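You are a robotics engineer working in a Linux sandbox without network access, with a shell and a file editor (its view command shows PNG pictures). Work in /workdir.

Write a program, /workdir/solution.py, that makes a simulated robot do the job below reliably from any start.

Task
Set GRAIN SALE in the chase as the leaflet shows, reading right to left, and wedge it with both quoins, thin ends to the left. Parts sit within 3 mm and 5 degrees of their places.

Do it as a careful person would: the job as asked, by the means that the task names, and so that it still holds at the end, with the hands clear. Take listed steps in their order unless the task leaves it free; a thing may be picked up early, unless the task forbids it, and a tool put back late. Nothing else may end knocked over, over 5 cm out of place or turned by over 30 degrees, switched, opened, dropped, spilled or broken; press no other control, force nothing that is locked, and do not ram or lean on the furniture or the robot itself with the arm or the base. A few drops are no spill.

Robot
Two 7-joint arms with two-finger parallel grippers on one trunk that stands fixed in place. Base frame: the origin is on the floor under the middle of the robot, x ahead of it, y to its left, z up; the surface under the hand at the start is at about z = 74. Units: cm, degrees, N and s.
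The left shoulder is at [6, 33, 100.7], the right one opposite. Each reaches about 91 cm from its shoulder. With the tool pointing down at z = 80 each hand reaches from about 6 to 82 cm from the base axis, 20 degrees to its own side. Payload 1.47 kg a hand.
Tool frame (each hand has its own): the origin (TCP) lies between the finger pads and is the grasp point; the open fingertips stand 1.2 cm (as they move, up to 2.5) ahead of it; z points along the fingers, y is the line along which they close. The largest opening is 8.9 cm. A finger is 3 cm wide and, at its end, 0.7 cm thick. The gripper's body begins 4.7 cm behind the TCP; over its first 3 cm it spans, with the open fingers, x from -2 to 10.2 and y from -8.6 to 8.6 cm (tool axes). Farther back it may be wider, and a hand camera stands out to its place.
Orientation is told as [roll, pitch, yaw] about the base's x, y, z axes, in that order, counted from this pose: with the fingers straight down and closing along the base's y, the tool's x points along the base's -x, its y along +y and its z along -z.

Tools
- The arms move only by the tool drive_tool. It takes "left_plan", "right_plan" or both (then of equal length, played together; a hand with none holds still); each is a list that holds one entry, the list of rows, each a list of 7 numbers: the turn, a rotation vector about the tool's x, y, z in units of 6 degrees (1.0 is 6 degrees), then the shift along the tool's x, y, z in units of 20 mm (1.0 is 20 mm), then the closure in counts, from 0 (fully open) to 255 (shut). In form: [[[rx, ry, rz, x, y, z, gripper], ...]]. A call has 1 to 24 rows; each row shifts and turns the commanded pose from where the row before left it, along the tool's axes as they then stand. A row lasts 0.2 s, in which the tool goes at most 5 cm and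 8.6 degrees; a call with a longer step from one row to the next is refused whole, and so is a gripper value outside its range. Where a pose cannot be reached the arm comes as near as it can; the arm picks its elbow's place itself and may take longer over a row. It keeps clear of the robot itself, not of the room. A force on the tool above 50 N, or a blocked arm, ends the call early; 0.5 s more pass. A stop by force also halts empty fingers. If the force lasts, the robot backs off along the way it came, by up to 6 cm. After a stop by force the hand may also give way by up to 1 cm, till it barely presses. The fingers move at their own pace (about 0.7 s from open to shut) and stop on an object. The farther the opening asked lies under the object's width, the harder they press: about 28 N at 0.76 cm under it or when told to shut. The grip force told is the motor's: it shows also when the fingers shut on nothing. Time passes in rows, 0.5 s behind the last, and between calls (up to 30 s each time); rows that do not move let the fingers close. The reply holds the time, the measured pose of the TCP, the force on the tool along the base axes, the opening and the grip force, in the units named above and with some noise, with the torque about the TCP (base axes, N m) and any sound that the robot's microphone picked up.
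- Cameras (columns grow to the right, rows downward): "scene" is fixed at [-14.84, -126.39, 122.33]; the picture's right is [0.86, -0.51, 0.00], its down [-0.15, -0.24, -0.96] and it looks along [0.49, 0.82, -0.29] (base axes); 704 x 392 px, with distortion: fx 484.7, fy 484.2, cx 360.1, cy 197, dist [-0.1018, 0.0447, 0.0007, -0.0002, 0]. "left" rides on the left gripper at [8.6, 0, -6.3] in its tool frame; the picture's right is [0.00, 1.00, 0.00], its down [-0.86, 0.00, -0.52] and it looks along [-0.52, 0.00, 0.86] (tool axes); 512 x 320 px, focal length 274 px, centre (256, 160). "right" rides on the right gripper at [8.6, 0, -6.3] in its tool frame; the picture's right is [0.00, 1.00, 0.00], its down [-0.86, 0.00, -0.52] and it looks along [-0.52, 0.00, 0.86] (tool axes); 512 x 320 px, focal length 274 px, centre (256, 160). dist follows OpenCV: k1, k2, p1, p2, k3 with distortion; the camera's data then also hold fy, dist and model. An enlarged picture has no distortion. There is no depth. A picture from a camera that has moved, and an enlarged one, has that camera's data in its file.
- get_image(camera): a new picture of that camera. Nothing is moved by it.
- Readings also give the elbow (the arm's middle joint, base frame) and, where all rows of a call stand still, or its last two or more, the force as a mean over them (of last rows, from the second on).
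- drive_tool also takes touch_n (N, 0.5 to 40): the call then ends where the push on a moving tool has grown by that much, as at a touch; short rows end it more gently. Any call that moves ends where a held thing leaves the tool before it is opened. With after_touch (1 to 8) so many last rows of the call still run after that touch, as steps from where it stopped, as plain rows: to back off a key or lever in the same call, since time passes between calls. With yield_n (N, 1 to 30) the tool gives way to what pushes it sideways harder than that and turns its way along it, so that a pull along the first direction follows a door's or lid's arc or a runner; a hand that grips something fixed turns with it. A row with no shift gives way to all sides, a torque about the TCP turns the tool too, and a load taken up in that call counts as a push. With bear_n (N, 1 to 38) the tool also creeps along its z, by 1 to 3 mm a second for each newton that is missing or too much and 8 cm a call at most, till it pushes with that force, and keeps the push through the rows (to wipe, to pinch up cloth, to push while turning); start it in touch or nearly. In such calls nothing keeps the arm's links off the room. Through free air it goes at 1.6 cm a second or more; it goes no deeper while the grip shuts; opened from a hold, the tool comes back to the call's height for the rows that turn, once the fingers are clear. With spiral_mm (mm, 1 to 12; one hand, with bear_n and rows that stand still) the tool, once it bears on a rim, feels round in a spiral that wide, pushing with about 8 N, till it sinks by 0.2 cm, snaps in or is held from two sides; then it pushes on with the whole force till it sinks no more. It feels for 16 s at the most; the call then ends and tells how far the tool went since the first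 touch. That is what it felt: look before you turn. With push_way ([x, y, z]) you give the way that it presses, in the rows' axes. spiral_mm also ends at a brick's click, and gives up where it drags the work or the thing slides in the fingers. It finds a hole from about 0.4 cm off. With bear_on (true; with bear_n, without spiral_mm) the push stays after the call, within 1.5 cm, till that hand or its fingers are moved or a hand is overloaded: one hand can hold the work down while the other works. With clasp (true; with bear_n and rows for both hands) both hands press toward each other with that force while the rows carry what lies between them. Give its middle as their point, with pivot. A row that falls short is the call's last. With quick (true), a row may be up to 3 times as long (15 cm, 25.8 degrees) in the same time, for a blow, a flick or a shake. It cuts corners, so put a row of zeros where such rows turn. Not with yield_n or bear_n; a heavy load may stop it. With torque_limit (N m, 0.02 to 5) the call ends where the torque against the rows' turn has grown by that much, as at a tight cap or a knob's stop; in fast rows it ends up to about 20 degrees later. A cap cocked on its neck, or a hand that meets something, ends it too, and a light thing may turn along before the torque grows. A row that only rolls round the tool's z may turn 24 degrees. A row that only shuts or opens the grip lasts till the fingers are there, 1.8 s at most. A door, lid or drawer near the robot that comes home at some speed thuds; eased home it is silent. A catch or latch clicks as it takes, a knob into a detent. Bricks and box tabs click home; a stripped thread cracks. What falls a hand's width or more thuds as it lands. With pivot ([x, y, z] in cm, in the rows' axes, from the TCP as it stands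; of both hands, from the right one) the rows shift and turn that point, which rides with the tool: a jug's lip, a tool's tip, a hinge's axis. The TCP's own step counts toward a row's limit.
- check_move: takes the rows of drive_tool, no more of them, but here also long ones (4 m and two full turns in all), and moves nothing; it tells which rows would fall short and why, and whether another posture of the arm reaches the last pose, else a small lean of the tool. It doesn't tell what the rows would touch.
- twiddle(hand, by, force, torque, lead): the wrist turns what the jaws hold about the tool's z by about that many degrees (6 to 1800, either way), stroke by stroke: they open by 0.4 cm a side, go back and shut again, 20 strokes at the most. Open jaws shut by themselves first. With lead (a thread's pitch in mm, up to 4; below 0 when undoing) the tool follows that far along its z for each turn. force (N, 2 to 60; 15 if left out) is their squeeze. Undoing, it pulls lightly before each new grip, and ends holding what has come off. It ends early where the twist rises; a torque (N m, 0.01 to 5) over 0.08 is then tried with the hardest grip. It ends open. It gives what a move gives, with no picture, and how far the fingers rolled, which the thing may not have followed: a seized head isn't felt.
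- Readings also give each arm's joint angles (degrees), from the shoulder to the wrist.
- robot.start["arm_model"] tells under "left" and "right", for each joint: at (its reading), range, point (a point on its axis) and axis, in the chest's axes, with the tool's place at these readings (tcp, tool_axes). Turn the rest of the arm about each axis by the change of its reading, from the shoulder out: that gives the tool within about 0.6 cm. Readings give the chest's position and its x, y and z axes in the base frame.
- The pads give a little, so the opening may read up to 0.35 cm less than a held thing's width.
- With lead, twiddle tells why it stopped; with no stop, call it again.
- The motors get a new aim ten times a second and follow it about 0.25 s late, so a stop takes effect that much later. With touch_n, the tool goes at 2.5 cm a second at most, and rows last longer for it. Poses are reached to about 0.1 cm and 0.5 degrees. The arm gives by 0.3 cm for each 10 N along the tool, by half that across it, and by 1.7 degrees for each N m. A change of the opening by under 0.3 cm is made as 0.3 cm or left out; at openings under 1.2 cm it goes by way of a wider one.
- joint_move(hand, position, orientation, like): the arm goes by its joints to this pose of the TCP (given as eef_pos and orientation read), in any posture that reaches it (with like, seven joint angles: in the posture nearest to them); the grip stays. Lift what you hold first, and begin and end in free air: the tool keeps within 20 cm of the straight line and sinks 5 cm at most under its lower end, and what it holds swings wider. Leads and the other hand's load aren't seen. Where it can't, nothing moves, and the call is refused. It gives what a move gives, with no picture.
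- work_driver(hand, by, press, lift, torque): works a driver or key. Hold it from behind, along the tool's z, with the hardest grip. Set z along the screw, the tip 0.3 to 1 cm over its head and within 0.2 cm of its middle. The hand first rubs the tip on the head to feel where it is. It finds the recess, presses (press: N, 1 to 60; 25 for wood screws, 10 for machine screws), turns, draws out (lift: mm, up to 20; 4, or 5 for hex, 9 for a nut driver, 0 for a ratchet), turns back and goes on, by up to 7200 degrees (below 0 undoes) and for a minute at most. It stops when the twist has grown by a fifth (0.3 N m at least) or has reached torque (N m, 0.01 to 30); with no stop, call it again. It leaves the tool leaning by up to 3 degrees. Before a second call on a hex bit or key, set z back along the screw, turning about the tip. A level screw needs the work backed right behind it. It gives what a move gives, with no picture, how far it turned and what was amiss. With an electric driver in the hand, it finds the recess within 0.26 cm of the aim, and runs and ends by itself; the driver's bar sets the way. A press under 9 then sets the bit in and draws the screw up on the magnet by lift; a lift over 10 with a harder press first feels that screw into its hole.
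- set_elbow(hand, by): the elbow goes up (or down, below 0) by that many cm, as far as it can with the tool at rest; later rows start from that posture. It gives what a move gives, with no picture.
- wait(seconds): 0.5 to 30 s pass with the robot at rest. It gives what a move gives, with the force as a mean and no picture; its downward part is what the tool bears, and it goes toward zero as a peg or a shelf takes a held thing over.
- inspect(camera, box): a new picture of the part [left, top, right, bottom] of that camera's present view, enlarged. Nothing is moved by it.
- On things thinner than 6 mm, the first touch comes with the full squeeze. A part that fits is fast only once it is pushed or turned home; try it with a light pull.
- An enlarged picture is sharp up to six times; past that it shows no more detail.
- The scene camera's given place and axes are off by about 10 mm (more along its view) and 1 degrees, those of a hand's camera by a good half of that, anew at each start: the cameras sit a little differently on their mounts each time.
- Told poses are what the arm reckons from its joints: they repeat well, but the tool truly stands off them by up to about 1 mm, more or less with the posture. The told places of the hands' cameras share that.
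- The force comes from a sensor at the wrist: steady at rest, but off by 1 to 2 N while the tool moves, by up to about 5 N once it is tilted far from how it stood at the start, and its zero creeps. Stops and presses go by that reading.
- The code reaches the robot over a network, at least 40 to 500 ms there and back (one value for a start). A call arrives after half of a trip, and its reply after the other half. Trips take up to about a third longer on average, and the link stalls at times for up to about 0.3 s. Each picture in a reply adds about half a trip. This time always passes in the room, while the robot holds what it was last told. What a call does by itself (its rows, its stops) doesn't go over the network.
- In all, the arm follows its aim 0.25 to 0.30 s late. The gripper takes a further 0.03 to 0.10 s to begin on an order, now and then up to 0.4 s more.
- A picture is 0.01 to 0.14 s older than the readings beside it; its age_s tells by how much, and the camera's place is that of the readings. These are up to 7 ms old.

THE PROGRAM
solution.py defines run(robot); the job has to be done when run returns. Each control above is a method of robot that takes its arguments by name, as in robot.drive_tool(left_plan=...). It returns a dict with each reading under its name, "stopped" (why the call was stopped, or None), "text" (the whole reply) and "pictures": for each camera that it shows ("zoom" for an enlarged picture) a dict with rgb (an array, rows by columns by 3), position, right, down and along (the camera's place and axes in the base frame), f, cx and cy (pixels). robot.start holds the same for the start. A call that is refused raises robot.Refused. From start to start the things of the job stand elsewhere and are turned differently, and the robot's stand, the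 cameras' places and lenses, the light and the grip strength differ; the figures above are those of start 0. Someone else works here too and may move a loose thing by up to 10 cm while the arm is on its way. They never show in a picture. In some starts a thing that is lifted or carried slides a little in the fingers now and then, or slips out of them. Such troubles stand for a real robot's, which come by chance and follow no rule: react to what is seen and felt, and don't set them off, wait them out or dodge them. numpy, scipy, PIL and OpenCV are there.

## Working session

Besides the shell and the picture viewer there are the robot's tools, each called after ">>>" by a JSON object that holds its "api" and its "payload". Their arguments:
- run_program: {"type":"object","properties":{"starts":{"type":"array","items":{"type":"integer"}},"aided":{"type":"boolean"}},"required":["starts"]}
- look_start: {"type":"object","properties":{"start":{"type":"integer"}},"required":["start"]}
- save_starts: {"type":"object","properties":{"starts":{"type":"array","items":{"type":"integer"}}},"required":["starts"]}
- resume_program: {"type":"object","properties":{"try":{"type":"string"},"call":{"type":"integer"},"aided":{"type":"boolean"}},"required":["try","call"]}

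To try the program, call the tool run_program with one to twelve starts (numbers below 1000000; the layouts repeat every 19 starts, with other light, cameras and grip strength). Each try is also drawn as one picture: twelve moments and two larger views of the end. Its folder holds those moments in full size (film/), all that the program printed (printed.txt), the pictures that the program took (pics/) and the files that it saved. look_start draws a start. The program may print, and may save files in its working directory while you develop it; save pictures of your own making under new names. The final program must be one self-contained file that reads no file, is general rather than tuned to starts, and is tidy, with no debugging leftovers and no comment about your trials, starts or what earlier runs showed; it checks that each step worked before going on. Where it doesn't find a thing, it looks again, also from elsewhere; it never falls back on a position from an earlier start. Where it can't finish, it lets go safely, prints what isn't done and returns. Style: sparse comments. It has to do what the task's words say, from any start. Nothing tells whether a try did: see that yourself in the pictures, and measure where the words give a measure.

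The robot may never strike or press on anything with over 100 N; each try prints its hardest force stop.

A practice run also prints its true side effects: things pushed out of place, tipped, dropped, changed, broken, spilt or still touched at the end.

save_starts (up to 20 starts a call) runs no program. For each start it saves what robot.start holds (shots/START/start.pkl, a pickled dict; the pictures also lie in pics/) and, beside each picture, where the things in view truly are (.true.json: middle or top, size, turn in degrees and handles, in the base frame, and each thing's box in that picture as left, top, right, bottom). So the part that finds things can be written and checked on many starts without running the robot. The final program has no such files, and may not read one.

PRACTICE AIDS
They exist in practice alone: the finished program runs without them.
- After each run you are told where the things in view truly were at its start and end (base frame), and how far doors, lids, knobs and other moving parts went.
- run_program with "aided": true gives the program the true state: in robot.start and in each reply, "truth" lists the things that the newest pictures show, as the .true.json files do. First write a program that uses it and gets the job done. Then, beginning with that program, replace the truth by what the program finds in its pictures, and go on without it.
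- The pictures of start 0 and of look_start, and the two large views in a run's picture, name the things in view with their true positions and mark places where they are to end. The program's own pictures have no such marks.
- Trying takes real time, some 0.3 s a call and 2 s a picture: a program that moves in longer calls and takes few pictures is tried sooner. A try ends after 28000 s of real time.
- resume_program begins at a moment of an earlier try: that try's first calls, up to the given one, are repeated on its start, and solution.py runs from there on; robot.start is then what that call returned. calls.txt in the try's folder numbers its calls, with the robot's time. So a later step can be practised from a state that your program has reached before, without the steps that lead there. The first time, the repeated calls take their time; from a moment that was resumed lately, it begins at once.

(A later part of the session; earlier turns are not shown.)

```bash
cd /workdir; cat dev/s1_model.py dev/s2_view.py
```

```text
"""Set GRAIN SALE in the chase and wedge it. Lengths in cm, angles in degrees."""
from contextlib import suppress
from itertools import chain, islice, product

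import cv2
import numpy as np
from numpy.linalg import inv, norm
from scipy.spatial.transform import Rotation

TABLE = 74.0
FLOOR, WALL = 0.7, 2.0
INNER_X, INNER_Y = 8.75, 8.2
TYPE_HIGH, SHOULDER, SPACE_HIGH, QUOIN_HIGH = 2.33, 2.1, 1.6, 2.05
TAPER = 1.4 / 17.4
OPEN = 8.9
CARRY = 4.2  # over the table: a carried part's underside, or the fingertips between pushes

# Block width and mirrored face outline (x, y pairs in 0.1 mm) of each letter.
FACES = {
    "G": (3.4, ["-71 221 -126 181 -144 133 -149 74 -33 72 -28 132 -5 147 22 138 30 119 29 -116"
                " 8 -146 -21 -143 -32 -124 -33 -43 -2 -41 -3 36 -148 37 -149 -224 -101 -225"
                " -80 -190 -54 -212 -17 -226 22 -230 91 -215 135 -168 148 -102 150 105 134 172"
                " 83 216 5 230"]),
    "R": (3.2, ["138 -229 138 228 -61 228 -100 215 -125 188 -139 133 -139 80 -126 36 -89 11"
                " -118 -8 -130 -38 -131 -228 -20 -229 -19 -41 -9 -25 24 -22 25 -228",
                "22 145 22 60 -14 62 -27 82 -27 125 -14 143"]),
    "A": (3.6, ["159 -229 102 229 -103 229 -159 -229 -47 -229 -37 -156 34 -156 43 -229",
                "-27 -81 0 149 26 -81"]),
    "I": (1.6, ["59 -230 59 230 -59 230 -59 -230"]),
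    "N": (3.8, ["-168 229 -168 -228 -34 -228 34 -11 35 -228 168 -228 168 228 27 228 -34 21"
                " -34 229"]),
    "L": (2.6, ["-109 -229 107 -229 107 229 1 229 0 -150 -109 -150"]),
    "E": (2.8, ["117 -229 117 229 -112 229 -112 140 -1 140 -1 54 -107 54 -107 -33 0 -33"
                " 0 -138 -119 -138 -119 -229"]),
    "S": (3.0, ["44 227 -35 227 -72 215 -98 194 -122 139 -126 95 -21 95 -19 130 -5 144 24 137"
                " 25 113 11 91 -74 19 -100 -8 -127 -63 -127 -136 -102 -194 -46 -226 30 -228"
                " 74 -216 114 -178 127 -138 127 -56 25 -56 23 -126 11 -144 -17 -141 -23 -91"
                " -13 -67 6 -45 70 7 105 41 125 80 127 143 116 177 80 213"]),
}


class Failed(Exception):
    """A step did not go as it should."""


def wrap(degrees):
    return (degrees + 180) % 360 - 180


def unit(v):
    return v / np.maximum(norm(v, axis=-1, keepdims=True), 1e-9)


def rigid(shift=(0, 0, 0), turn=(0, 0, 0)):
    pose = np.eye(4)
    pose[:3, :3] = Rotation.from_rotvec(np.radians(turn)).as_matrix()
    pose[:3, 3] = shift
    return pose


def flat(x, y, z, yaw=0.0):
    return rigid((x, y, z), (0, 0, yaw))


def moved(pose, points):
    return np.asarray(points, float) @ pose[:3, :3].T + pose[:3, 3]


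def yaw_of(pose):
    return np.degrees(np.arctan2(pose[1, 0], pose[0, 0]))


def turn_of(pose):
    return Rotation.from_matrix(pose[:3, :3]).as_rotvec(degrees=True)


def shifted(pose, shift):
    return rigid(shift) @ pose


def distance(a, b):
    return norm(a[:3, 3] - b[:3, 3])


def angle(a, b):
    return norm(turn_of(inv(a) @ b))


def between(a, b, part):
    change = inv(a) @ b
    return a @ rigid(change[:3, 3] * part, turn_of(change) * part)


def stepwise(a, b, step, turn):
    """Poses from a on to b, at most so many cm and degrees apart."""
    count = int(np.ceil(max(distance(a, b) / step, angle(a, b) / turn, 1)))
    return [between(a, b, (i + 1) / count) for i in range(count)]


def box(x0, x1, y0, y1):
    return np.array([[x0, y0], [x1, y0], [x1, y1], [x0, y1]], float)


def at_height(outline, z):
    return np.c_[outline, np.full(len(outline), z)]


def grid(xs, ys, z):
    return at_height(np.reshape(np.meshgrid(xs, ys), (2, -1)).T, z)


def outward(outline):
    along = unit(np.roll(outline, -1, 0) - outline)
    return np.c_[along[:, 1], -along[:, 0], np.zeros(len(along))]


def solid(outline, low, high):
    """Bounding planes of an upright four-sided prism; inside, planes @ (p, 1) < 0."""
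    normals = np.vstack([outward(outline), [[0, 0, 1], [0, 0, -1]]])
    return np.c_[normals, np.r_[-(normals[:4, :2] * outline).sum(1), -high, low]]


def rest_on(plane):
    """The pose that lays a bounding plane on the ground."""
    up = -plane[:3]
    first = np.array([1.0, 0, 0]) if abs(up[2]) > 0.5 else np.cross(up, (0, 0, 1))
    pose = rigid((0, 0, -plane[3]))
    pose[:3, :3] = first, np.cross(up, first), up
    return pose


class Shape:
    """A thing's edges and skin as sample points, and its bulk as convex solids.

    warmth is the log of red over blue in its colour, counted from the table's.
    """

    def __init__(self, outline, height, warmth):
        self.outline, self.height, self.warmth = outline, height, warmth
        self.size = np.ptp(outline, axis=0)
        self.long = self.size.max() > 6
        self.corners = np.vstack([at_height(outline, 0), at_height(outline, height)])
        self.middle = self.corners.mean(0)
        self.rests = [rest_on(plane) for plane in solid(outline, 0, height)]
        self.samples, self.skin = np.zeros((0, 14)), np.zeros((0, 6))
        self.solids, self.face, self.face_warmth = [], [], warmth

    def edge(self, a, b, face1, face2, sign):
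        length = norm(b - a)
        count = max(1, round(length / min(0.12 + self.size.max() / 75, 0.4)))
        points = a + (b - a) * ((np.arange(count) + 0.5) / count)[:, None]
        rest = np.r_[(b - a) / length, face1, face2, sign, len(self.samples)]
        self.samples = np.vstack([self.samples, np.c_[points, np.tile(rest, (count, 1))]])

    def ring(self, outline, z, up=1, sign=0):
        """sign: 1 where the inside is the brighter side, -1 where it is the darker."""
        points = at_height(outline, z)
        for a, b, normal in zip(points, np.roll(points, -1, 0), outward(outline)):
            self.edge(a, b, normal, (0, 0, up), sign)

    def patch(self, a, b, c, d):
        """Spreads points over a four-sided face, each with its share of the face's area vector."""
        area = np.cross(c - a, d - b) / 2
        count = int(np.clip(3 * norm(area), 6, 60))
        u, v = (np.arange(count)[:, None] + 0.5) * [[[1 / count]], [[0.618]]] % 1
        points = (1 - v) * (a + u * (b - a)) + v * (d + u * (c - d))
        self.skin = np.vstack([self.skin, np.c_[points, np.tile(area / count, (count, 1))]])

    def prism(self, outline, low, high, sign=0):
        self.ring(outline, high, 1, sign)
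        self.ring(outline, low, -1, sign)
        normals, below, above = outward(outline), at_height(outline, low), at_height(outline, high)
        for i in range(4):
            self.edge(below[i], above[i], normals[i - 1], normals[i], sign)
            self.patch(below[i - 1], below[i], above[i], above[i - 1])
        self.patch(*above)
        self.patch(*below[::-1])
        self.solids.append(solid(outline, low, high))


def block(outline, height, warmth):
    shape = Shape(np.array(outline, float), height, warmth)
    shape.prism(shape.outline, 0, height)
    return shape


def letter(width, face):
    shape = Shape(box(-width / 2, width / 2, -2.5, 2.5), TYPE_HIGH, 0.33)
    shape.prism(shape.outline, 0, SHOULDER, -1)
    shape.face_warmth = 0.79
    for i, text in enumerate(face):
        outline = np.array(text.split(), float).reshape(-1, 2) / 100
        if (cv2.contourArea(np.float32(outline), True) > 0) != (i == 0):
            outline = outline[::-1]
        shape.ring(outline, TYPE_HIGH, 1, 1)
        shape.face.append(outline)
    return shape


def quoin(width, warmth):
    half = width / 2
    return block([[-2, -half], [2, -half], [2, half], [-2, half - 4 * TAPER]], QUOIN_HIGH, warmth)


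def rule():
    shape = Shape(box(-7.85, 7.85, -0.4, 0.4), TYPE_HIGH, 1.12)
    shape.prism(shape.outline, 0, 1.83)
    shape.prism(box(-7.85, 7.85, -0.19, 0.19), 1.83, TYPE_HIGH)
    del shape.rests[4]  # it does not stand on its ridge
    return shape


def chase():
    x, y = INNER_X + 1.5, INNER_Y + 1.5
    shape = Shape(box(-x, x, -y, y), WALL, 0.0)
    shape.prism(shape.outline, 0, WALL)
    inner = box(-INNER_X, INNER_X, -INNER_Y, INNER_Y)[::-1]
    shape.face, shape.face_warmth = [box(-4, 4, INNER_Y + 0.3, INNER_Y + 1.2)], 1.2
    shape.ring(inner, WALL)
    shape.ring(inner, FLOOR)
    shape.ring(shape.face[0], WALL + 0.02)
    walls = (box(-x, -INNER_X, -y, y), box(INNER_X, x, -y, y),
             box(-x, x, -y, -INNER_Y), box(-x, x, INNER_Y, y))
    shape.solids = [solid(wall, 0, WALL) for wall in walls] + [solid(shape.outline, 0, FLOOR)]
    return shape


# Each shape is given as it lies in the chase: x to the right, y toward the red mark.
SHAPES = {
    "chase": chase(),
    "long stick": block(box(-8.7, 8.7, -0.85, 0.85), SPACE_HIGH, 0.64),
    "short stick": block(box(-0.85, 0.85, -5.35, 5.35), SPACE_HIGH, 0.64),
    "rule": rule(),
    "quad": block(box(-0.9, 0.9, -2.5, 2.5), SPACE_HIGH, 0.48),
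    "foot stick": block([[-8.7, -1.2], [8.7, 0.2], [8.7, 1.2], [-8.7, 1.2]], SPACE_HIGH, 0.64),
    "red quoin": quoin(1.89, 1.1),
    "green quoin": quoin(2.51, -0.15),
    **{name: letter(*face) for name, face in FACES.items()},
}
SYMMETRIC = ("long stick", "short stick", "rule", "quad", "I")


class Part:
    def __init__(self, name, pose, score=1.0):
        self.name, self.pose, self.score, self.shape = name, pose, score, SHAPES[name]

    def at(self, pose):
        return Part(self.name, pose, self.score)

    def middle(self):
        return moved(self.pose, self.shape.middle)

    def corners(self):
        return moved(self.pose, self.shape.corners)

    def core(self):
        """Points well inside the part."""
        return moved(self.pose, 0.7 * self.shape.skin[::3, :3] + 0.3 * self.shape.middle)

    def solids(self):
        return np.array(self.shape.solids) @ inv(self.pose)

    def holds(self, points, margin=0.0):
        """How many of some points lie in the part or within a margin of it."""
        planes = self.solids()
        return int(((planes[..., :3] @ points.T + planes[..., 3:]).max(1) < margin).any(0).sum())

    def rest(self):
        """Of the ways that the shape can lie, the one that the part is nearest to."""
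        return max(self.shape.rests, key=lambda rest: rest[2, :3] @ self.pose[2, :3])

    def laid(self, level=TABLE):
        """The part's pose if it lay flat on a level, just where it is."""
        rest = self.rest()
        pose = flat(0, 0, level, yaw_of(self.pose @ inv(rest))) @ rest
        return shifted(pose, (self.middle() - moved(pose, self.shape.middle)) * (1, 1, 0))

    def lies_on(self, level):
        return np.abs(self.at(self.laid(level)).corners() - self.corners()).max() < 0.05

    def stands_on(self, level):
        return self.pose[2, 2] > 0.9 and self.lies_on(level)


def tip_length(opening):
    """How far the fingertips stand ahead of the TCP."""
    return np.sqrt(5.47 ** 2 - ((opening - 1.8) / 2) ** 2) - 2.93


def sample(image, pixels):
    return cv2.remap(image, np.float32(pixels), None, cv2.INTER_CUBIC,
                     borderMode=cv2.BORDER_REPLICATE)


def tones(rgb):
    """The logs of red over green, of blue over green, and of green."""
    log = np.log(rgb + 4)
    return np.dstack([log[..., 0] - log[..., 1], log[..., 2] - log[..., 1], log[..., 1]])


def table_tones(rgb, otherwise):
    """The tones of the green table, where a picture shows enough of it."""
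    pixels = tones(rgb)[rgb.max(2) > 45]
    pixels = pixels[(pixels[:, 0] + pixels[:, 1] < -0.15) & (pixels[:, 0] < 0.02)]
    counts, reds, blues = np.histogram2d(*pixels[:, :2].T, 40, [[-0.6, 0.2]] * 2)
    i, j = np.unravel_index(cv2.blur(counts, (3, 3)).argmax(), counts.shape)
    pixels = pixels[norm(pixels[:, :2] - (reds[i], blues[j]), axis=1) < 0.07]
    return np.median(pixels, axis=0) if len(pixels) > 3000 else otherwise


class Colours:
    """A picture's colours, counted from the table's so that a colour cast drops out."""

    def __init__(self, rgb, table):
        red, blue, light = np.moveaxis(tones(rgb) - table, 2, 0)
        self.lit, self.warmth = rgb.max(2) > 45, np.float32(red - blue)
        self.table = self.lit & (np.hypot(red, blue) < 0.09)
        self.grey = self.lit & (np.hypot(red - 0.17, blue - 0.15) < 0.07)
        self.white = (np.hypot(red - 0.2, blue - 0.11) < 0.11) & (light > 0.0)
        self.red = self.lit & (red > 0.75)
        self.green = (red < -0.11) & (light > -1.6)
        self.bright = light > -0.55
        self.brown = (rgb.max(2) > 18) & (self.warmth > 0.16) & (red > 0.14) & (red < 0.7)
        self.wood = self.brown & self.lit & (self.warmth > 0.22)
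        self.face = self.wood & self.bright

    def of(self, name):
        return {"red quoin": self.red, "green quoin": self.green}.get(name, self.wood)


class View:
    """A hand camera's picture; `mount` is the camera's pose in the tool frame."""

    def __init__(self, picture, mount, tool, opening, table):
        self.f, self.centre = picture["f"], np.array([picture["cx"], picture["cy"]], float)
        self.rgb = cv2.GaussianBlur(np.float32(picture["rgb"]), (0, 0), 0.7)
        self.slopes = [cv2.Sobel(self.rgb, -1, dx, 1 - dx, scale=1 / 8) for dx in (1, 0)]
        self.table = table if self.f > 400 else table_tones(self.rgb, table)
        self.colours = Colours(self.rgb, self.table)
        self.tool, self.pose = tool, tool @ mount
        tip, inner = tip_length(opening) + 0.1, opening / 2 - 0.05
        fingers = [solid(box(-1.65, 1.65, *sorted((side * inner, side * (inner + thick)))), -7, end)
                   for side in (1, -1) for thick, end in ((0.9, tip), (1.6, tip - 0.6), (3, -1))]
        self.fingers = np.array(fingers) @ inv(tool)

    def project(self, points):
        p = (points - self.pose[:3, 3]) @ self.pose[:3, :3]
        return p[..., :2] / np.maximum(p[..., 2:], 1e-3) * self.f + self.centre - 0.5

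    def rays(self, pixels):
        rays = np.c_[(pixels + 0.5 - self.centre) / self.f, np.ones(len(pixels))]
        return rays @ self.pose[:3, :3].T

    def on_plane(self, pixels, z):
        rays = self.rays(pixels)
        return self.pose[:3, 3] + rays * (z - self.pose[2, 3]) / np.minimum(rays[:, 2:], -1e-3)

    def sees(self, points, things=()):
        """Which points are in the picture and hidden neither by a finger nor by a thing."""
        solids = np.concatenate([self.fingers] + [thing.solids() for thing in things])
        here = solids[..., :3] @ points.T + solids[..., 3:] + 0.02
        there = (solids @ self.pose[:, 3])[..., None] + 0.02
        with np.errstate(divide="ignore", invalid="ignore"):
            cross = here / (here - there)
        enter = np.where(here > 0, np.where(there > 0, 2, cross), 0).max(1)
        leave = np.where(there > 0, np.where(here > 0, -1, cross), 1).min(1)
        pixels = self.project(points)
        inside = ((pixels > 3) & (pixels < np.array(self.rgb.shape[1::-1]) - 4)).all(1)
        return inside & ~(enter < leave).any(0)

    def cover(self, points):
        """The mask of the convex hull of some points."""
        mask = np.zeros(self.rgb.shape[:2], np.uint8)
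        pixels = np.int32(np.rint(self.project(points)).clip(-20000, 20000))
        return cv2.fillConvexPoly(mask, cv2.convexHull(pixels), 1) > 0

    def share(self, mask, points, things=()):
        """The share of the visible points that lie in a mask."""
        columns, rows = np.int32(np.rint(self.project(points[self.sees(points, things)]))).T
        return mask[rows, columns].mean() if len(rows) else 0.0


class Edges:
    """The edge points of a part that a view can show, to be matched with the picture."""

    def __init__(self, view, part, others=()):
        rows, pose = part.shape.samples, part.pose
        ray = moved(inv(pose), view.pose[:3, 3]) - rows[:, :3]
        outline = (ray * rows[:, 6:9]).sum(1) * (ray * rows[:, 9:12]).sum(1) < 0
        rows = rows[outline | (rows[:, 12] >= 0)]
        rows = rows[view.sees(moved(pose, rows[:, :3]), [part, *others])]
        self.view, self.points, self.sign = view, rows[:, :3], rows[:, 12]
        here = self.pixels(pose)
        along = unit(view.project(moved(pose, self.points + 0.05 * rows[:, 3:6])) - here)
        out = np.where(self.sign[:, None] > 0, rows[:, 6:9], rows[:, 6:9] + rows[:, 9:12])
        out = view.project(moved(pose, self.points + 0.05 * out)) - here
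        self.normal = along[:, ::-1] * (1, -1)
        self.normal *= np.where((self.normal * out).sum(1, keepdims=True) < 0, -1, 1)
        near = np.abs(np.subtract.outer(*[np.arange(len(rows))] * 2)) <= 1
        self.blend = np.float32(near & np.equal.outer(rows[:, 13], rows[:, 13]))
        self.blend /= np.maximum(self.blend.sum(1, keepdims=True), 1)

    def pixels(self, pose):
        return self.view.project(moved(pose, self.points))

    def profile(self, pose, steps):
        """Edge strength along each point's normal."""
        if not len(self.points):
            return np.zeros((0, len(steps)))
        line = self.pixels(pose)[:, None] + steps[:, None] * self.normal[:, None]
        slope = sum(sample(image, line) * self.normal[:, None, i:i + 1]
                    for i, image in enumerate(self.view.slopes))
        slope = np.tensordot(self.blend, slope, 1)
        signed = self.sign[:, None] * (slope @ (-1.0, -0.55, -0.15))
        return np.where(self.sign[:, None] == 0, norm(slope, axis=2), signed.clip(0))

    def match(self, pose, reach):
        """Finds the picture's edge near each point, within about `reach` pixels."""
        steps = np.arange(-1.5 * reach - 1, 1.5 * reach + 1.1, 0.5)
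        power = self.profile(pose, steps)
        left, mid, right = power[:, :-2], power[:, 1:-1], power[:, 2:]
        merit = np.sqrt(mid) * np.exp(-0.5 * (steps[1:-1] / reach) ** 2)
        merit *= (mid > left) & (mid >= right)
        best = np.arange(len(power)), merit.argmax(1)
        bend = np.minimum(left[best] - 2 * mid[best] + right[best], -1e-6)
        offset = steps[1:-1][best[1]] + np.clip(0.25 * (left[best] - right[best]) / bend, -0.5, 0.5)
        self.target = self.pixels(pose) + offset[:, None] * self.normal
        self.weight = np.clip((mid[best] - 2) / 6, 0, 1) * (merit[best] > 0)

    def misses(self, pose):
        return ((self.pixels(pose) - self.target) * self.normal).sum(1)


def refine(groups, place, count, reaches):
    """Robust fit of `count` numbers; place(numbers) gives the pose of the groups of edges."""
    numbers = np.zeros(count)

    def misses(values):
        pose = place(values)
        return np.concatenate([group.misses(pose) for group in groups])

    for reach, rematch in reaches:
        for group in groups if rematch else ():
            group.match(place(numbers), reach)
        strength = np.concatenate([group.weight for group in groups])
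        miss = misses(numbers)
        slopes = np.array([misses(numbers + step) - miss for step in np.eye(count) * 0.01]).T * 100
        change = np.zeros(count)
        for scale in (reach, reach / 2, reach / 3):
            weight = strength / (1 + ((miss + slopes @ change) / scale) ** 2) ** 2
            change = -np.linalg.solve(slopes.T * weight @ slopes + np.eye(count),
                                      slopes.T * weight @ miss + numbers)
        numbers = numbers + change
    return numbers, strength * np.exp(-0.5 * (misses(numbers) / 0.9) ** 2)


def ways(x=0, y=0, z=0, about_x=0, about_y=0, about_z=0):
    """The ways that a thing may be off, along its own axes, each as far as it may be."""
    rows = np.diag([x, y, z, about_x, about_y, about_z]).astype(float)
    return rows[rows.any(1)]


def nudged(pose, change):
    return pose @ rigid(change[:3], change[3:])


def search(view, part, spans, others):
    """The pose on a grid around the part's whose edges lie best on the picture's."""
    edges, pose = Edges(view, part, others), part.pose
    if len(edges.points) < 10:
        return pose
    here = edges.pixels(pose)
    slopes = np.array([((edges.pixels(nudged(pose, span / 50)) - here) * edges.normal).sum(1) * 50
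                       for span in spans])
    counts = np.clip(np.ceil(np.abs(slopes).max(1) / 3), 1, 10 if len(spans) < 5 else 1)
    tries = np.meshgrid(*[np.linspace(-1, 1, 2 * int(count) + 1) for count in counts])
    tries = np.reshape(tries, (len(spans), -1)).T
    far = int(np.abs(slopes).sum(0).max()) + 2
    power = edges.profile(pose, np.arange(-far, far + 1.0))
    power = cv2.dilate(power / (power + 8), np.ones((1, 3)))
    some = np.arange(0, len(power), 1 + len(power) // 200)
    score = power[some, np.rint(tries @ slopes[:, some] + far).astype(int)].mean(1)
    return nudged(pose, tries[np.argmax(score - 0.01 * (tries ** 2).sum(1))] @ spans)


def fit(view, part, spans, others=()):
    """Moves a part onto a picture's edges.

    Returns its pose, the share of the edge points in view that were found, and their number.
    """
    pose = search(view, part, spans, others)
    for reaches in ((3.5, 3, 2.5), (2, 1.5, 1.5)):
        numbers, found = refine([Edges(view, part.at(pose), others)],
                                lambda numbers: nudged(pose, numbers @ spans),
                                len(spans), [(reach, True) for reach in reaches])
        pose = nudged(pose, numbers @ spans)
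    return pose, found.sum() / max(len(found), 1), len(found)


def calibrate(views, chase):
    """Fits the camera's mount and the chase's pose to views of the chase from all round."""
    mount, groups = inv(views[0].tool) @ views[0].pose, []
    for view in views:
        seeming = chase.at(fit(view, chase, ways(2.2, 2.2, 1.2, about_z=3))[0])
        seeming.pose = fit(view, seeming, ways(0.2, 0.2, 0.2, 1, 1, 0.5))[0]
        groups.append(Edges(view, seeming))
        groups[-1].match(seeming.pose, 1.5)

    def place(numbers):
        for view in views:
            view.pose = view.tool @ nudged(mount, numbers[:6])
        return chase.pose @ flat(numbers[6], numbers[7], 0, numbers[8])

    stages = [(r, False) for r in (200, 30, 10, 5)] + [(r, True) for r in (2.5, 2, 1.5, 1.5)]
    numbers, found = refine(groups, place, 9, stages)
    return nudged(mount, numbers[:6]), place(numbers), found.mean()
```

```bash
cd /workdir; cat dev/s3_find.py
```

```text
def blobs(view, mask):
    """Outlines of the patches in a mask that neither the picture's edge nor a finger cuts."""
    mask = cv2.morphologyEx(np.uint8(mask), cv2.MORPH_OPEN, np.ones((2, 2)), anchor=(1, 1))
    contours = cv2.findContours(mask, cv2.RETR_EXTERNAL, cv2.CHAIN_APPROX_NONE)[0]
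    outlines = [contour[:, 0] - 0.5 for contour in contours if len(contour) > 12]
    return [outline for outline in outlines if view.sees(view.on_plane(outline, TABLE)).all()]


def extent(view, blob, z):
    """Middle and direction (as a pose), length and width of a blob that lies at height z."""
    points = view.on_plane(blob, z)[:, :2]
    middle, (length, width), yaw = cv2.minAreaRect(np.float32(points))
    if width > length:
        length, width, yaw = width, length, yaw + 90
    return flat(*middle, z, yaw), length, width


def face_match(view, part):
    """Correlation between a letter's face and the picture, at the best small shift."""
    half = np.array([round(part.shape.size[0] * 5), 25])
    model = np.zeros(2 * half[::-1] * 4 + 4, np.uint8)
    cv2.fillPoly(model, [np.int32(np.rint((outline * 10 + half) * 4 + 1.5))
                         for outline in part.shape.face], 255)
    model = cv2.resize(np.float32(model), None, fx=0.25, fy=0.25, interpolation=cv2.INTER_AREA)
    xs, ys = [np.arange(-n - 3, n + 4) / 10 for n in half]
    pixels = view.project(moved(part.pose, grid(xs, ys, TYPE_HIGH))).reshape(len(ys), len(xs), 2)
    seen = sample(view.rgb, pixels) @ np.float32((2, 0, -1))
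    model = cv2.GaussianBlur(model, (0, 0), 0.8)
    return float(cv2.matchTemplate(seen, model, cv2.TM_CCOEFF_NORMED).max())


def top_match(view, part, others=()):
    """The share of a part's top that has the part's colour."""
    top = grid(*np.linspace(-0.35, 0.35, 9) * part.shape.size[:, None], part.shape.height + 0.05)
    top = moved(part.pose, top + part.shape.middle * (1, 1, 0))
    return view.share(view.colours.of(part.name), top, others)


def margin_match(view, part):
    """The share of a margin round a part that has the part's colour."""
    corners = part.shape.corners
    margin = view.cover(moved(part.pose, corners + 0.6 * np.sign(corners) * (1, 1, 0)))
    margin &= cv2.dilate(np.uint8(view.cover(part.corners())), np.ones((5, 5))) == 0
    return view.colours.of(part.name)[margin].sum() / max(margin.sum(), 1)


def judge(view, part, others):
    """Fits a part near its pose; the score is near 1 where it is there."""
    pose, found, count = fit(view, part, ways(0.7, 0.7, about_z=4 if part.shape.long else 10), others)
    part = part.at(pose)
    if part.name in FACES:
        looks = face_match(view, part)
    else:
        looks = top_match(view, part) - margin_match(view, part)
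    part.score = (found + looks) / 2 * min(1.0, count / 30)
    return part


def distinct(parts):
    """Of findings that take the same room keeps the best, letters first."""
    kept = []
    for part in sorted(parts, key=lambda part: -part.score - 0.15 * (part.name in FACES)):
        if not any(other.holds(part.core()) or part.holds(other.core()) for other in kept):
            kept.append(part)
    return kept


def find_parts(view, skip, others):
    """The parts that stand upright on the table, leaving out the pixels in `skip`."""
    colours, seeds = view.colours, []
    for blob in blobs(view, colours.face & ~skip):
        middle, length, width = extent(view, blob, TABLE + TYPE_HIGH)
        if 3.8 < length < 6.2 and 0.6 < width < 4.8:
            tries = [Part(name, middle @ flat(0, 0, -TYPE_HIGH, yaw + more))
                     for name in FACES if abs(FACES[name][0] - 0.3 - width) < 1.1
                     for yaw in (90, -90) for more in (-7, 0, 7)]
            tries = sorted([(face_match(view, part), part) for part in tries], key=lambda e: -e[0])
            seeds += [part for match, part in tries[:3] if match > max(0.55, tries[0][0] - 0.08)]
    kinds = ((colours.red, ["red quoin"]), (colours.green, ["green quoin"]),
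             (colours.wood, ["long stick", "short stick", "foot stick", "rule", "quad"]))
    for mask, names in kinds:
        for blob in blobs(view, mask & ~skip):
            middle, length, width = extent(view, blob, TABLE + 1.2)
            for name in names:
                x, y = SHAPES[name].size
                if -0.9 < length - max(x, y) < 2.6 and -1.0 < width - min(x, y) < 2.6:
                    yaws = [0] if name in SYMMETRIC else [0, 180]
                    yaws += [90 + yaw for yaw in yaws] if length - width < 1 else []
                    seeds += [Part(name, middle @ flat(0, 0, -1.2, yaw + 90 * (y > x)))
                              for yaw in yaws]
    return [part for part in (judge(view, seed, others) for seed in seeds) if part.score > 0.72]


def find_chase(views):
    """The chase, by its red mark, or None."""
    found = []
    for view in views:
        for blob in blobs(view, view.colours.red):
            middle, length, width = extent(view, blob, TABLE + WALL)
            for yaw in (0, 180) if 7 < length < 9.2 and width < 1.8 else ():
                pose = middle @ flat(0, 0, -WALL, yaw) @ flat(0, -INNER_Y - 0.75, 0)
                floor = moved(pose, grid(range(-6, 7, 2), range(-6, 7, 2), FLOOR))
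                if view.share(view.colours.table, floor) < 0.15:
                    pose, share, count = fit(view, Part("chase", pose), ways(1, 1, 1.2, about_z=4))
                    pose[2, 3] = TABLE
                    found.append(Part("chase", pose, share * min(1, count / 450)))
    return max([part for part in found if part.score > 0.4], key=lambda p: p.score, default=None)


class Bench:
    """A map of the table top, and the leaflet that leans back on it."""

    XS, YS = np.arange(15, 110, 0.5), np.arange(-85, 85, 0.5)
    LEAN, HEIGHT = np.tan(np.radians(28)), 28

    def __init__(self, views):
        points = grid(self.XS, self.YS, TABLE)
        table, white = np.zeros((2, len(points)), bool)
        for view in views:
            seen = view.sees(points)
            columns, rows = np.int32(np.rint(view.project(points[seen]))).T
            table[seen] |= view.colours.table[rows, columns]
            white[seen] |= view.colours.white[rows, columns]
        table = self.largest(table)
        if not table.any():
            raise Failed("the table is not to be seen")
        self.top = np.zeros((len(self.YS), len(self.XS)), np.uint8)
        cv2.fillConvexPoly(self.top, cv2.convexHull(self.cells(points[table])), 1)
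        white &= cv2.erode(self.top, np.ones((5, 5))).ravel() > 0
        sheet = points[self.largest(white & ~table), :2]
        self.leaflet = None
        if len(sheet) > 100:
            ys = np.unique(sheet[:, 1])
            xs = np.array([sheet[sheet[:, 1] == y, 0].min() for y in ys])
            lines = [(xs - slope * ys, slope) for slope in np.linspace(-0.6, 0.6, 121)]
            offsets, slope = max(lines, key=lambda e: (e[0] < np.percentile(e[0], 5) + 0.6).sum())
            foot = ys[offsets < np.percentile(offsets, 5) + 1.5]
            y = (foot.min() + foot.max()) / 2
            x = np.percentile(offsets, 20) - 0.25 + slope * y
            self.leaflet = flat(x, y, TABLE, -np.degrees(np.arctan(slope)))
            self.half = np.ptp(foot) / 2 * np.hypot(1, slope) + 0.5

    def largest(self, cells):
        image = np.uint8(cells).reshape(len(self.YS), -1)
        image = cv2.morphologyEx(image, cv2.MORPH_OPEN, np.ones((3, 3)))
        labels = cv2.connectedComponents(cv2.dilate(image, np.ones((3, 3))))[1] * image
        return labels.ravel() == np.bincount(labels.ravel(), minlength=2)[1:].argmax() + 1

    def cells(self, points):
        cells = np.rint((points[:, :2] - (self.XS[0], self.YS[0])) * 2)
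        return np.int32(cells.clip(0, (len(self.XS) - 1, len(self.YS) - 1)))

    def read(self, chart, points):
        columns, rows = self.cells(points).T
        return chart[rows, columns]

    def room(self, things):
        """A chart of the distance to the nearest thing or edge."""
        free, blocks = self.top.copy(), [thing.corners() for thing in things]
        if self.leaflet is not None:
            blocks.append(moved(self.leaflet, at_height(box(-1, 30, -self.half, self.half), 0)))
        for corners in blocks:
            cv2.fillConvexPoly(free, cv2.convexHull(self.cells(corners)), 0)
        return cv2.distanceTransform(free, cv2.DIST_L2, 5) / 2

    def clearance(self, points):
        """The least distance, roughly, from some points to the leaflet."""
        if self.leaflet is None:
            return 50.0
        x, y, z = moved(inv(self.leaflet), points).T
        ahead = (z * self.LEAN - x) / np.hypot(1, self.LEAN)
        return float(np.max([ahead, np.abs(y) - self.half, z - self.HEIGHT], axis=0).min())

    def off_table(self, view):
        """The pixels that show the leaflet or the room."""
        rows, columns = np.indices(view.rgb.shape[:2])[:, ::4, ::4]
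        pixels = np.c_[columns.ravel(), rows.ravel()] + 1.5
        points = view.on_plane(pixels, TABLE + 1)
        mask = self.read(cv2.dilate(self.top, np.ones((3, 3))), points) == 0
        if self.leaflet is not None:
            eye, ends = (moved(inv(self.leaflet), p)
                         for p in (view.pose[:3, 3], view.on_plane(pixels, TABLE)))
            near, far = eye[2] * self.LEAN - eye[0], -ends[:, 0]
            x, y, z = (eye + (ends - eye) * (near / np.maximum(near - far, 1e-6))[:, None]).T
            mask |= (near > 0) & (far < 0) & (np.abs(y) < self.half) & (z < self.HEIGHT)
        mask = np.uint8(mask.reshape(rows.shape))
        return cv2.resize(mask, view.rgb.shape[1::-1], interpolation=cv2.INTER_NEAREST) > 0


def foresee(view, things):
    """The warmth and the depth of each pixel, were there just these things on the table."""
    size = view.rgb.shape[:2]
    rays, eye = view.rays(np.indices(size)[::-1].reshape(2, -1).T), view.pose[:, 3]
    depth = (TABLE - eye[2]) / np.minimum(rays[:, 2], -1e-3)
    warmth = np.zeros(len(rays), np.float32)
    bodies = [(view.fingers, np.arange(len(rays)), np.nan)]
    bodies += [(thing.solids(), np.flatnonzero(view.cover(thing.corners())), thing.shape.warmth)
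               for thing in things]
    for solids, where, tone in bodies[::-1]:
        for planes in solids:
            slope = rays[where] @ planes[:, :3].T + 1e-12
            cross = -(planes @ eye) / slope
            enter = np.where(slope < 0, cross, 0).max(1)
            hit = enter < np.minimum(np.where(slope > 0, cross, np.inf).min(1), depth[where])
            depth[where[hit]], warmth[where[hit]] = enter[hit], tone
    fingers, warmth = np.isnan(warmth).reshape(size), np.nan_to_num(warmth).reshape(size)
    for thing in things:
        outlines = [view.project(moved(thing.pose, at_height(outline, thing.shape.height)))
                    for outline in thing.shape.face]
        if outlines and view.sees(thing.corners()).any():
            cv2.fillPoly(warmth, [np.int32(np.rint(o)) for o in outlines], thing.shape.face_warmth)
    return warmth, depth.reshape(size), fingers


class Clues:
    """What a view shows of a part in any attitude, beside the things known to be there."""

    def __init__(self, view, name, things, bench):
        self.view, self.shape = view, SHAPES[name]
        expected, self.depth, fingers = foresee(view, things)
        self.scale = view.f / np.median(self.depth)
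        colours = Colours(cv2.GaussianBlur(view.rgb, (0, 0), 0.8), view.table)
        slack = np.ones((2 * int(0.2 * self.scale) + 3,) * 2)
        strange = ((colours.warmth > cv2.dilate(expected, slack) + 0.16)
                   | (colours.warmth < cv2.erode(expected, slack) - 0.2) & ~colours.bright)
        body, face = (colours.brown & (np.abs(colours.warmth - tone) < 0.17 + tone / 4)
                      for tone in (self.shape.warmth, self.shape.face_warmth))
        if "quoin" in name:
            body = face = colours.of(name)
            strange = strange | colours.green
        elif name in FACES:
            body &= ~colours.bright
        clear = ~(fingers | bench.off_table(view))
        self.signs = (body | face) & strange & clear
        other = np.where(colours.table | colours.grey, -1.0, -0.3 * colours.lit)
        worth = np.where(strange, 1.0, 0.25)
        gains = [np.where(body, worth, other), np.where(body, worth, other)]
        if name in FACES:
            gains[1] = np.where(face, 1.4 * worth, np.where(body, 0.4 * worth, other))
        self.gains = np.array([cv2.GaussianBlur(gain * clear, (0, 0), 0.1 * self.scale)
                               for gain in gains])

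    def score(self, poses):
        """For each of many poses, about 1 where the part's whole outline is filled by signs."""
        skin, eye = self.shape.skin, self.view.pose
        points, areas = (skin[:, i:i + 3] @ poses[:, :3, :3].transpose(0, 2, 1) for i in (0, 3))
        points = points + poses[:, None, :3, 3]
        shown = (areas * unit(eye[:3, 3] - points)).sum(2).clip(0)
        pixels = np.rint(self.view.project(points))
        inside = pixels.clip(0, np.array(self.depth.shape[::-1]) - 1)
        columns, rows = np.int32(inside).transpose(2, 0, 1)
        shown *= (inside == pixels).all(2)
        shown *= (points - eye[:3, 3]) @ eye[:3, 2] < self.depth[rows, columns] + 0.2
        gains = self.gains[np.int32(skin[:, 5] > 0), rows, columns]
        return (shown * gains).sum(1) * 4 / norm(skin[:, 3:], axis=1).sum()

    def offset(self, part, way):
        """How far along a way the signs lie from a part's outline."""
        shifts, gain = np.arange(-3, 3.01, 0.1), self.gains.max(0)
        sums = [gain[self.view.cover(part.corners() + shift * way)].sum() for shift in shifts]
        return shifts[np.argmax(np.array(sums) / self.scale ** 2 - 0.1 * np.abs(shifts))]

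    def leads(self):
        """(area, point) for each patch of signs."""
        reach = np.ones((2 * int(0.6 * self.scale) + 1,) * 2)
        signs = cv2.morphologyEx(np.uint8(self.signs), cv2.MORPH_OPEN, np.ones((3, 3)))
        labels = cv2.connectedComponents(cv2.dilate(signs, reach))[1] * signs
        patches = [np.argwhere(labels == label)[:, ::-1] for label in range(1, labels.max() + 1)]
        return [(len(patch) / self.scale ** 2, self.view.on_plane(patch, TABLE + 1.5).mean(0))
                for patch in patches if len(patch) > self.scale ** 2]


def jolted(poses, middle, shifts, turns):
    """Many poses, each turned about the part's middle and shifted."""
    middles = poses[:, :3] @ np.r_[middle, 1]
    poses = poses.copy()
    poses[:, :3, :3] = Rotation.from_rotvec(np.radians(turns)).as_matrix() @ poses[:, :3, :3]
    poses[:, :3, 3] = middles + shifts - poses[:, :3, :3] @ middle
    return poses


def locate(clues, part, point):
    """A part in the pose near a point that agrees best with some views' clues."""
    shape, chance = part.shape, np.random.default_rng(0)
    length = shape.size.max()

    def rated(poses):
        poses[:, 2, 3] -= (poses[:, 2] @ np.c_[shape.corners, np.ones(8)].T - TABLE).min(1).clip(None, 0)
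        return poses, np.mean([clue.score(poses) for clue in clues], axis=0)

    def climb(poses, free, sizes):
        for size in sizes:
            steps = chance.normal(size=(len(poses) * 16, 6)) * size * free
            steps[::16] = 0
            steps *= chance.random(steps.shape) < 0.6
            poses, scores = rated(jolted(np.repeat(poses, 16, 0), shape.middle,
                                         steps[:, :3], steps[:, 3:] * 90 / length))
            best = np.argsort(-scores)[:len(scores) // 16]
            poses, scores = poses[best], scores[best]
        return part.at(poses[0]), scores[0]

    found = []
    for rest in [rest for rest in shape.rests if moved(rest, shape.corners)[:, 2].max() < 6]:
        start = part.at(shifted(rest, (0, 0, TABLE)))
        shifts = np.c_[chance.normal(point[:2] - start.middle()[:2], length / 8, (400, 2)),
                       chance.uniform(-1, 3, 400).clip(0)]
        turns = chance.uniform(0, 360, (400, 1)) * (0, 0, 1)
        poses, scores = rated(jolted(np.repeat([start.pose], 400, 0), shape.middle, shifts, turns))
        found.append(climb(poses[np.argsort(-scores)[:6]], 1, np.geomspace(0.8, 0.06, 22)))
    best, score = max(found, key=lambda entry: entry[1])
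    for level in (TABLE, TABLE + FLOOR):
        laid, laid_score = climb(np.array([best.laid(level)] * 3), (1, 1, 0, 0, 0, 1),
                                 np.geomspace(0.3, 0.03, 8))
        if laid_score > score - 0.07 and np.abs(laid.corners() - best.corners()).max() < 0.6:
            return laid
    return best


def lookalikes(part):
    """A flat-lying part, and its turns about its middle that fill much the same room."""
    shape, parts = part.shape, []
    for turn in Rotation.create_group("O").as_rotvec(degrees=True):
        turn = rigid(shape.middle, turn) @ rigid(-shape.middle)
        sizes = [np.ptp(moved(pose, shape.corners), axis=0) for pose in (turn, np.eye(4))]
        laid = part.at(part.pose @ turn).laid(part.corners()[:, 2].min())
        if np.abs(sizes[0] - sizes[1]).max() < 0.85 and angle(laid, part.pose @ turn) < 20:
            parts.append(part.at(laid))
    return parts


def refit(views, part, others):
    """A part fitted to the first view's edges, and scored by those of all."""
    spans = ways(0.4, 0.4, about_z=5) @ np.kron(np.eye(2), part.pose[:3, :3])
    poses, shares, counts = zip(*[fit(view, part, spans, others) for view in views])
    return Part(part.name, poses[0] if shares[0] > 0.6 else part.pose,
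                np.average(shares, weights=np.add(counts, 1e-3)))
```

```bash
cd /workdir; cat dev/s4_arm.py dev/s5_drive.py
```

```text
DOWN = np.diag([-1.0, 1, -1, 1])


def hand_points(opening):
    """Outer points of the fingers, the knuckles, the camera and the wrist, in the tool frame."""
    finger, knuckle = opening / 2 + 0.75, max(opening / 2 + 4.15, 6.0)
    return np.array([(x, side * y, z) for side in (1, -1) for x, y, z in (
        (1.5, finger, tip_length(opening)), (-1.5, finger, tip_length(opening)),
        (2, knuckle, -4.7), (-2, knuckle, -4.7), (10.4, 2.5, -4.7), (11.5, 2.5, -8), (-5, 4, -12))])


def finger_points(width, opening):
    """Points on the fingers, over the way that they close on a width, in the tool frame."""
    ys = np.linspace(width / 2 + 0.3, opening / 2 + 0.64, 4)
    profile = [(y, 0) for y in ys] + [(opening / 2 + 1.3, up) for up in (0.7, 1.5, 2.5, 3.5)]
    profile += [(y, up) for y in ys[::3] for up in (0.7, 1.5, 2.5, 3.5)]
    return np.array([(x, side * y, tip_length(width) - up) for x in np.linspace(-1.5, 1.5, 7)
                     for y, up in profile for side in (1, -1)])


def tool_pose(position, yaw, tilt=0.0, roll=0.0):
    """Fingers down; a tilt raises the camera's side of the hand."""
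    return flat(*position, yaw) @ rigid(turn=(roll, tilt, 0)) @ DOWN


def grasp(tips, width, yaw, tilt=0.0, roll=0.0):
    """The tool's pose for the middle of its fingertips to be at `tips`."""
    return tool_pose(tips, yaw, tilt, roll) @ rigid((0, 0, -tip_length(width)))


def attitude(tool):
    """The yaw, tilt and roll that tool_pose takes."""
    turn = Rotation.from_matrix((tool @ DOWN)[:3, :3])
    yaw = 2 * np.degrees(np.arctan2(*turn.as_quat()[2:]))
    roll, tilt, _ = turn_of(flat(0, 0, 0, -yaw) @ tool @ DOWN)
    return np.array([yaw, tilt, roll])


class Links:
    """An arm's kinematics, for postures with the elbow straight up."""

    def __init__(self, start, name):
        model = start["arm_model"][name]
        chest = np.eye(4)
        chest[:3] = np.c_[np.transpose(start["chest axes"]), start["chest position"]]
        self.side = 1 if name == "left" else -1
        self.at, self.limits = np.array(model["at"]), np.array(model["range"])
        self.points, self.axes = moved(chest, model["point"]), unit(model["axis"] @ chest[:3, :3].T)
        self.tool = np.eye(4)
        self.tool[:3] = np.c_[np.transpose(model["tool_axes"]), model["tcp"]]
        self.tool = chest @ self.tool
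        self.shoulder = self.points[0]

    def forward(self, joints):
        """The tool's pose, and its shift and turn for a radian of each joint."""
        turns = Rotation.from_rotvec(self.axes * np.radians(joints - self.at)[:, None]).as_matrix()
        turn, shift, points, axes = np.eye(3), np.zeros(3), [], []
        for point, axis, step in zip(self.points, self.axes, turns):
            points.append(turn @ point + shift)
            axes.append(turn @ axis)
            turn = turn @ step
            shift = points[-1] - turn @ point
        tool = np.eye(4)
        tool[:3] = turn @ self.tool[:3]
        tool[:3, 3] += shift
        return tool, np.c_[np.cross(axes, tool[:3, 3] - points), axes].T

    def bearing(self, position):
        return np.degrees(np.arctan2(*(position - self.shoulder)[1::-1]))

    def twist(self, tool):
        """The tool's yaw from the arm's bearing, as the last joint counts it."""
        return wrap(self.side * (attitude(tool)[0] - self.bearing(tool[:3, 3])) - 180)

    def posture(self, tool):
        """Joint angles for a pose, or None where it is out of reach."""
        if norm(moved(tool, (0, 0, -25)) - self.shoulder) > 73:
            return None
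        swing = -self.side * self.bearing(tool[:3, 3])
        joints = np.array([swing, 20, 0, 100, 0, 60, self.twist(tool)])
        free = np.arange(7) != 2
        for _ in range(25):
            now, slopes = self.forward(joints)
            turn = np.radians(turn_of(tool @ inv(now)))
            miss = np.r_[tool[:3, 3] - now[:3, 3], turn * 20]
            if np.abs(miss).max() < 0.02:
                inside = (joints > self.limits[:, 0] + 2) & (joints < self.limits[:, 1] - 2)
                return joints if inside.all() else None
            slopes = slopes[:, free] * np.array([[1, 1, 1, 20, 20, 20]]).T
            step = np.degrees(np.linalg.solve(slopes.T @ slopes + 0.05 * np.eye(6), slopes.T @ miss))
            joints[free] += step * min(1, 30 / np.abs(step).max())
        return None


class Arm(Links):
    """Moves one hand; keeps track of the pose that it was last told and of what it holds."""

    def __init__(self, robot, name):
        super().__init__(robot.start, name)
        self.robot, self.name, self.reading = robot, name, robot.start
        self.aim, self.grip = self.measured(), OPEN
        self.part = self.hold = self.held_width = None
        picture = robot.start["pictures"][name]
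        camera = np.eye(4)
        camera[:3] = np.transpose([picture[k] for k in ("right", "down", "along", "position")])
        camera[:3, :3] = Rotation.from_matrix(camera[:3, :3]).as_matrix()
        self.mount = inv(self.aim) @ camera
        self.view = View(picture, self.mount, self.aim, OPEN, np.array([-0.15, -0.19, 5.0]))

    def call(self, control, **arguments):
        try:
            return getattr(self.robot, control)(**arguments)
        except self.robot.Refused as refusal:
            raise Failed(str(refusal)) from None

    def read(self, key):
        return self.reading[f"{self.name}_{key}"]

    def measured(self):
        pose = rigid(self.read("eef_pos"))
        pose[:3, :3] = Rotation.from_euler("xyz", self.read("orientation"), degrees=True).as_matrix()
        return pose @ DOWN

    def held(self):
        """The part in the hand, where it now is."""
        return self.part.at(self.aim @ inv(self.hold))

    def look(self):
        self.reading = self.call("wait", seconds=0.5)
        self.settle()
        picture = self.call("get_image", camera=self.name)["pictures"][self.name]
        self.view = View(picture, self.mount, self.measured(), self.read("gripper_width"),
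                         self.view.table)
        return self.view

    def enlarge(self, points):
        """An enlarged view of some points of the last view."""
        pixels, size = self.view.project(points), np.array(self.view.rgb.shape[1::-1])
        half = size / 2 * max((np.ptp(pixels, axis=0) / size).max() + 0.08, 0.25)
        if half[0] > size[0] / 3:
            return self.view
        middle = ((pixels.min(0) + pixels.max(0)) / 2).clip(half, size - half)
        window = [int(v) for v in np.r_[middle - half, middle + half]]
        picture = self.call("inspect", camera=self.name, box=window)["pictures"]["zoom"]
        return View(picture, self.mount, self.measured(), self.read("gripper_width"),
                    self.view.table)

    def halt(self):
        self.reading = self.call("wait", seconds=1.0)
        self.aim = self.measured()

    def slipped(self):
        return self.part is not None and self.read("gripper_width") < self.held_width - 0.4

    def settle(self, feeling=False):
        """Checks the last move: that it arrived, and that what was held still is."""
        if self.slipped():
            raise Failed("it slipped out of the fingers")
        if self.reading["stopped"] and not feeling:
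            raise Failed(self.reading["stopped"])
        if max(distance(self.aim, self.measured()),
               angle(self.aim, self.measured()) / 5) > (0.9 if feeling else 0.4):
            raise Failed("the arm fell short")

    def drive(self, poses, **options):
        """Goes through poses, a row for each, until the last one, a stop or a slip."""
        closure = float(np.clip(255 * (1 - self.grip / OPEN), 0, 255))
        for first in range(0, len(poses), 24):
            rows = []
            for pose in poses[first:first + 24]:
                step, self.aim = inv(self.aim) @ pose, pose
                rows.append([*(turn_of(step) / 6).tolist(), *(step[:3, 3] / 2).tolist(), closure])
            self.reading = self.call("drive_tool", **{f"{self.name}_plan": [rows]}, **options)
            if self.reading["stopped"] or self.slipped():
                return

    def move(self, goal, grip=None, step=3.0, turn=8.0):
        if grip is not None:
            self.grip = min(grip, OPEN)
        self.drive(stepwise(self.aim, goal, step, turn))
        self.settle()

    def lift(self, height, step=3.0):
        self.move(shifted(self.aim, (0, 0, height)), step=step)

    def creep(self, goal, force, slow):
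        start, length = self.aim, max(distance(self.aim, goal), 1e-3)
        left = np.r_[np.arange(0, slow, 0.08), np.arange(slow, 30, 0.3)]
        self.drive([between(start, goal, 1 - rest / length) for rest in left[left < length][::-1]],
                   touch_n=force)
        way, gone = (goal - start)[:3, 3], (self.measured() - start)[:3, 3]
        if self.reading["stopped"]:
            self.aim = between(start, goal, gone @ way / length ** 2)
        self.settle(feeling=True)
        return bool(self.reading["stopped"]) or length - gone @ way / length > 0.3

    def feel(self, goal, force, slow):
        """Moves until something is touched, the last `slow` cm at a crawl; true at a touch.

        The force reads false at speed, so a touch before the crawl has to come twice.
        """
        while self.creep(goal, force, slow):
            here, left = self.aim, distance(self.aim, goal)
            if left < slow:
                return True
            self.move(between(here, goal, -0.15 / left))
            if self.creep(between(here, goal, min(0.35 / left, 1)), force, 1):
                return True
        return False

    def lower(self, goal, leeway=0.15, force=5.0):
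        """Goes down to `goal`, or to just above what it meets within `leeway` of it."""
        if self.feel(goal, force, 0.16):
            if distance(self.aim, goal) > leeway:
                raise Failed("something was in the way")
            self.lift(0.1)

    def close_on(self, width):
        """Grips; true where what is between the fingers has about that width."""
        self.move(self.aim, max(width - 0.9, 0))
        self.held_width = self.read("gripper_width")
        return -0.45 < self.held_width - width < 0.3

    def release(self, slack):
        self.part = None
        self.move(self.aim, self.read("gripper_width") + slack)

    def jump(self, goal, joints):
        angles = Rotation.from_matrix((goal @ DOWN)[:3, :3]).as_euler("xyz", degrees=True)
        self.reading = self.call("joint_move", hand=self.name, position=goal[:3, 3].tolist(),
                                 orientation=angles.tolist(), like=joints.tolist())
        self.aim = goal
        self.settle()

    def legs(self, start, goal, count):
        """Poses from `start` on to `goal`, turning the way that the wrist allows."""
        ends = [np.r_[pose[:3, 3], self.twist(pose), attitude(pose)[1:]] for pose in (start, goal)]
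        return [tool_pose(v[:3], self.bearing(v[:3]) + self.side * (v[3] + 180), *v[4:])
                for v in np.linspace(*ends, count + 1)[1:]]

    def travel(self, goal, bench):
        """Goes round the leaflet: by the joints where there is ample room, else gently by rows."""
        body = hand_points(self.read("gripper_width"))
        if self.part:
            body = np.vstack([body, self.part.at(inv(self.hold)).corners()])
        clearance = bench.clearance if bench else lambda points: 50
        room = min([1.8] + [clearance(moved(pose, body)) for pose in (self.aim, goal)]) - 0.3
        if not self.part:
            postures = [np.array(self.read("joint angles")), self.posture(goal)]
            if postures[1] is not None:
                swept = np.vstack([moved(self.forward(joints)[0], body)
                                   for joints in np.linspace(*postures, 25)])
                if swept[:, 2].min() > TABLE + 6.5 and clearance(swept) > 3:
                    self.jump(goal, postures[1])
                    return
        for back, up in ((0, 0), (6, 0), (14, 0), (4, 4), (10, 10), (8, 28)):
            stops = [self.aim, goal]
            if back:
                stops[1:1] = [shifted(pose, (-min(back, max(pose[0, 3] - 40, 0)), 0, up))
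                              for pose in stops]
            poses = [self.aim]
            for a, b in zip(stops, stops[1:]):
                turn = abs(self.twist(a) - self.twist(b))
                poses += self.legs(a, b, int(max(distance(a, b) / 11.5, turn / 60)) + 1)
            rows = [row for a, b in zip(poses, poses[1:]) for row in stepwise(a, b, 3, 8)]
            if (clearance(np.vstack([moved(row, body) for row in rows])) > room
                    and all(self.posture(pose) is not None for pose in poses[1:])):
                self.drive(rows)
                self.settle()
                return
        raise Failed("there is no free way")
```

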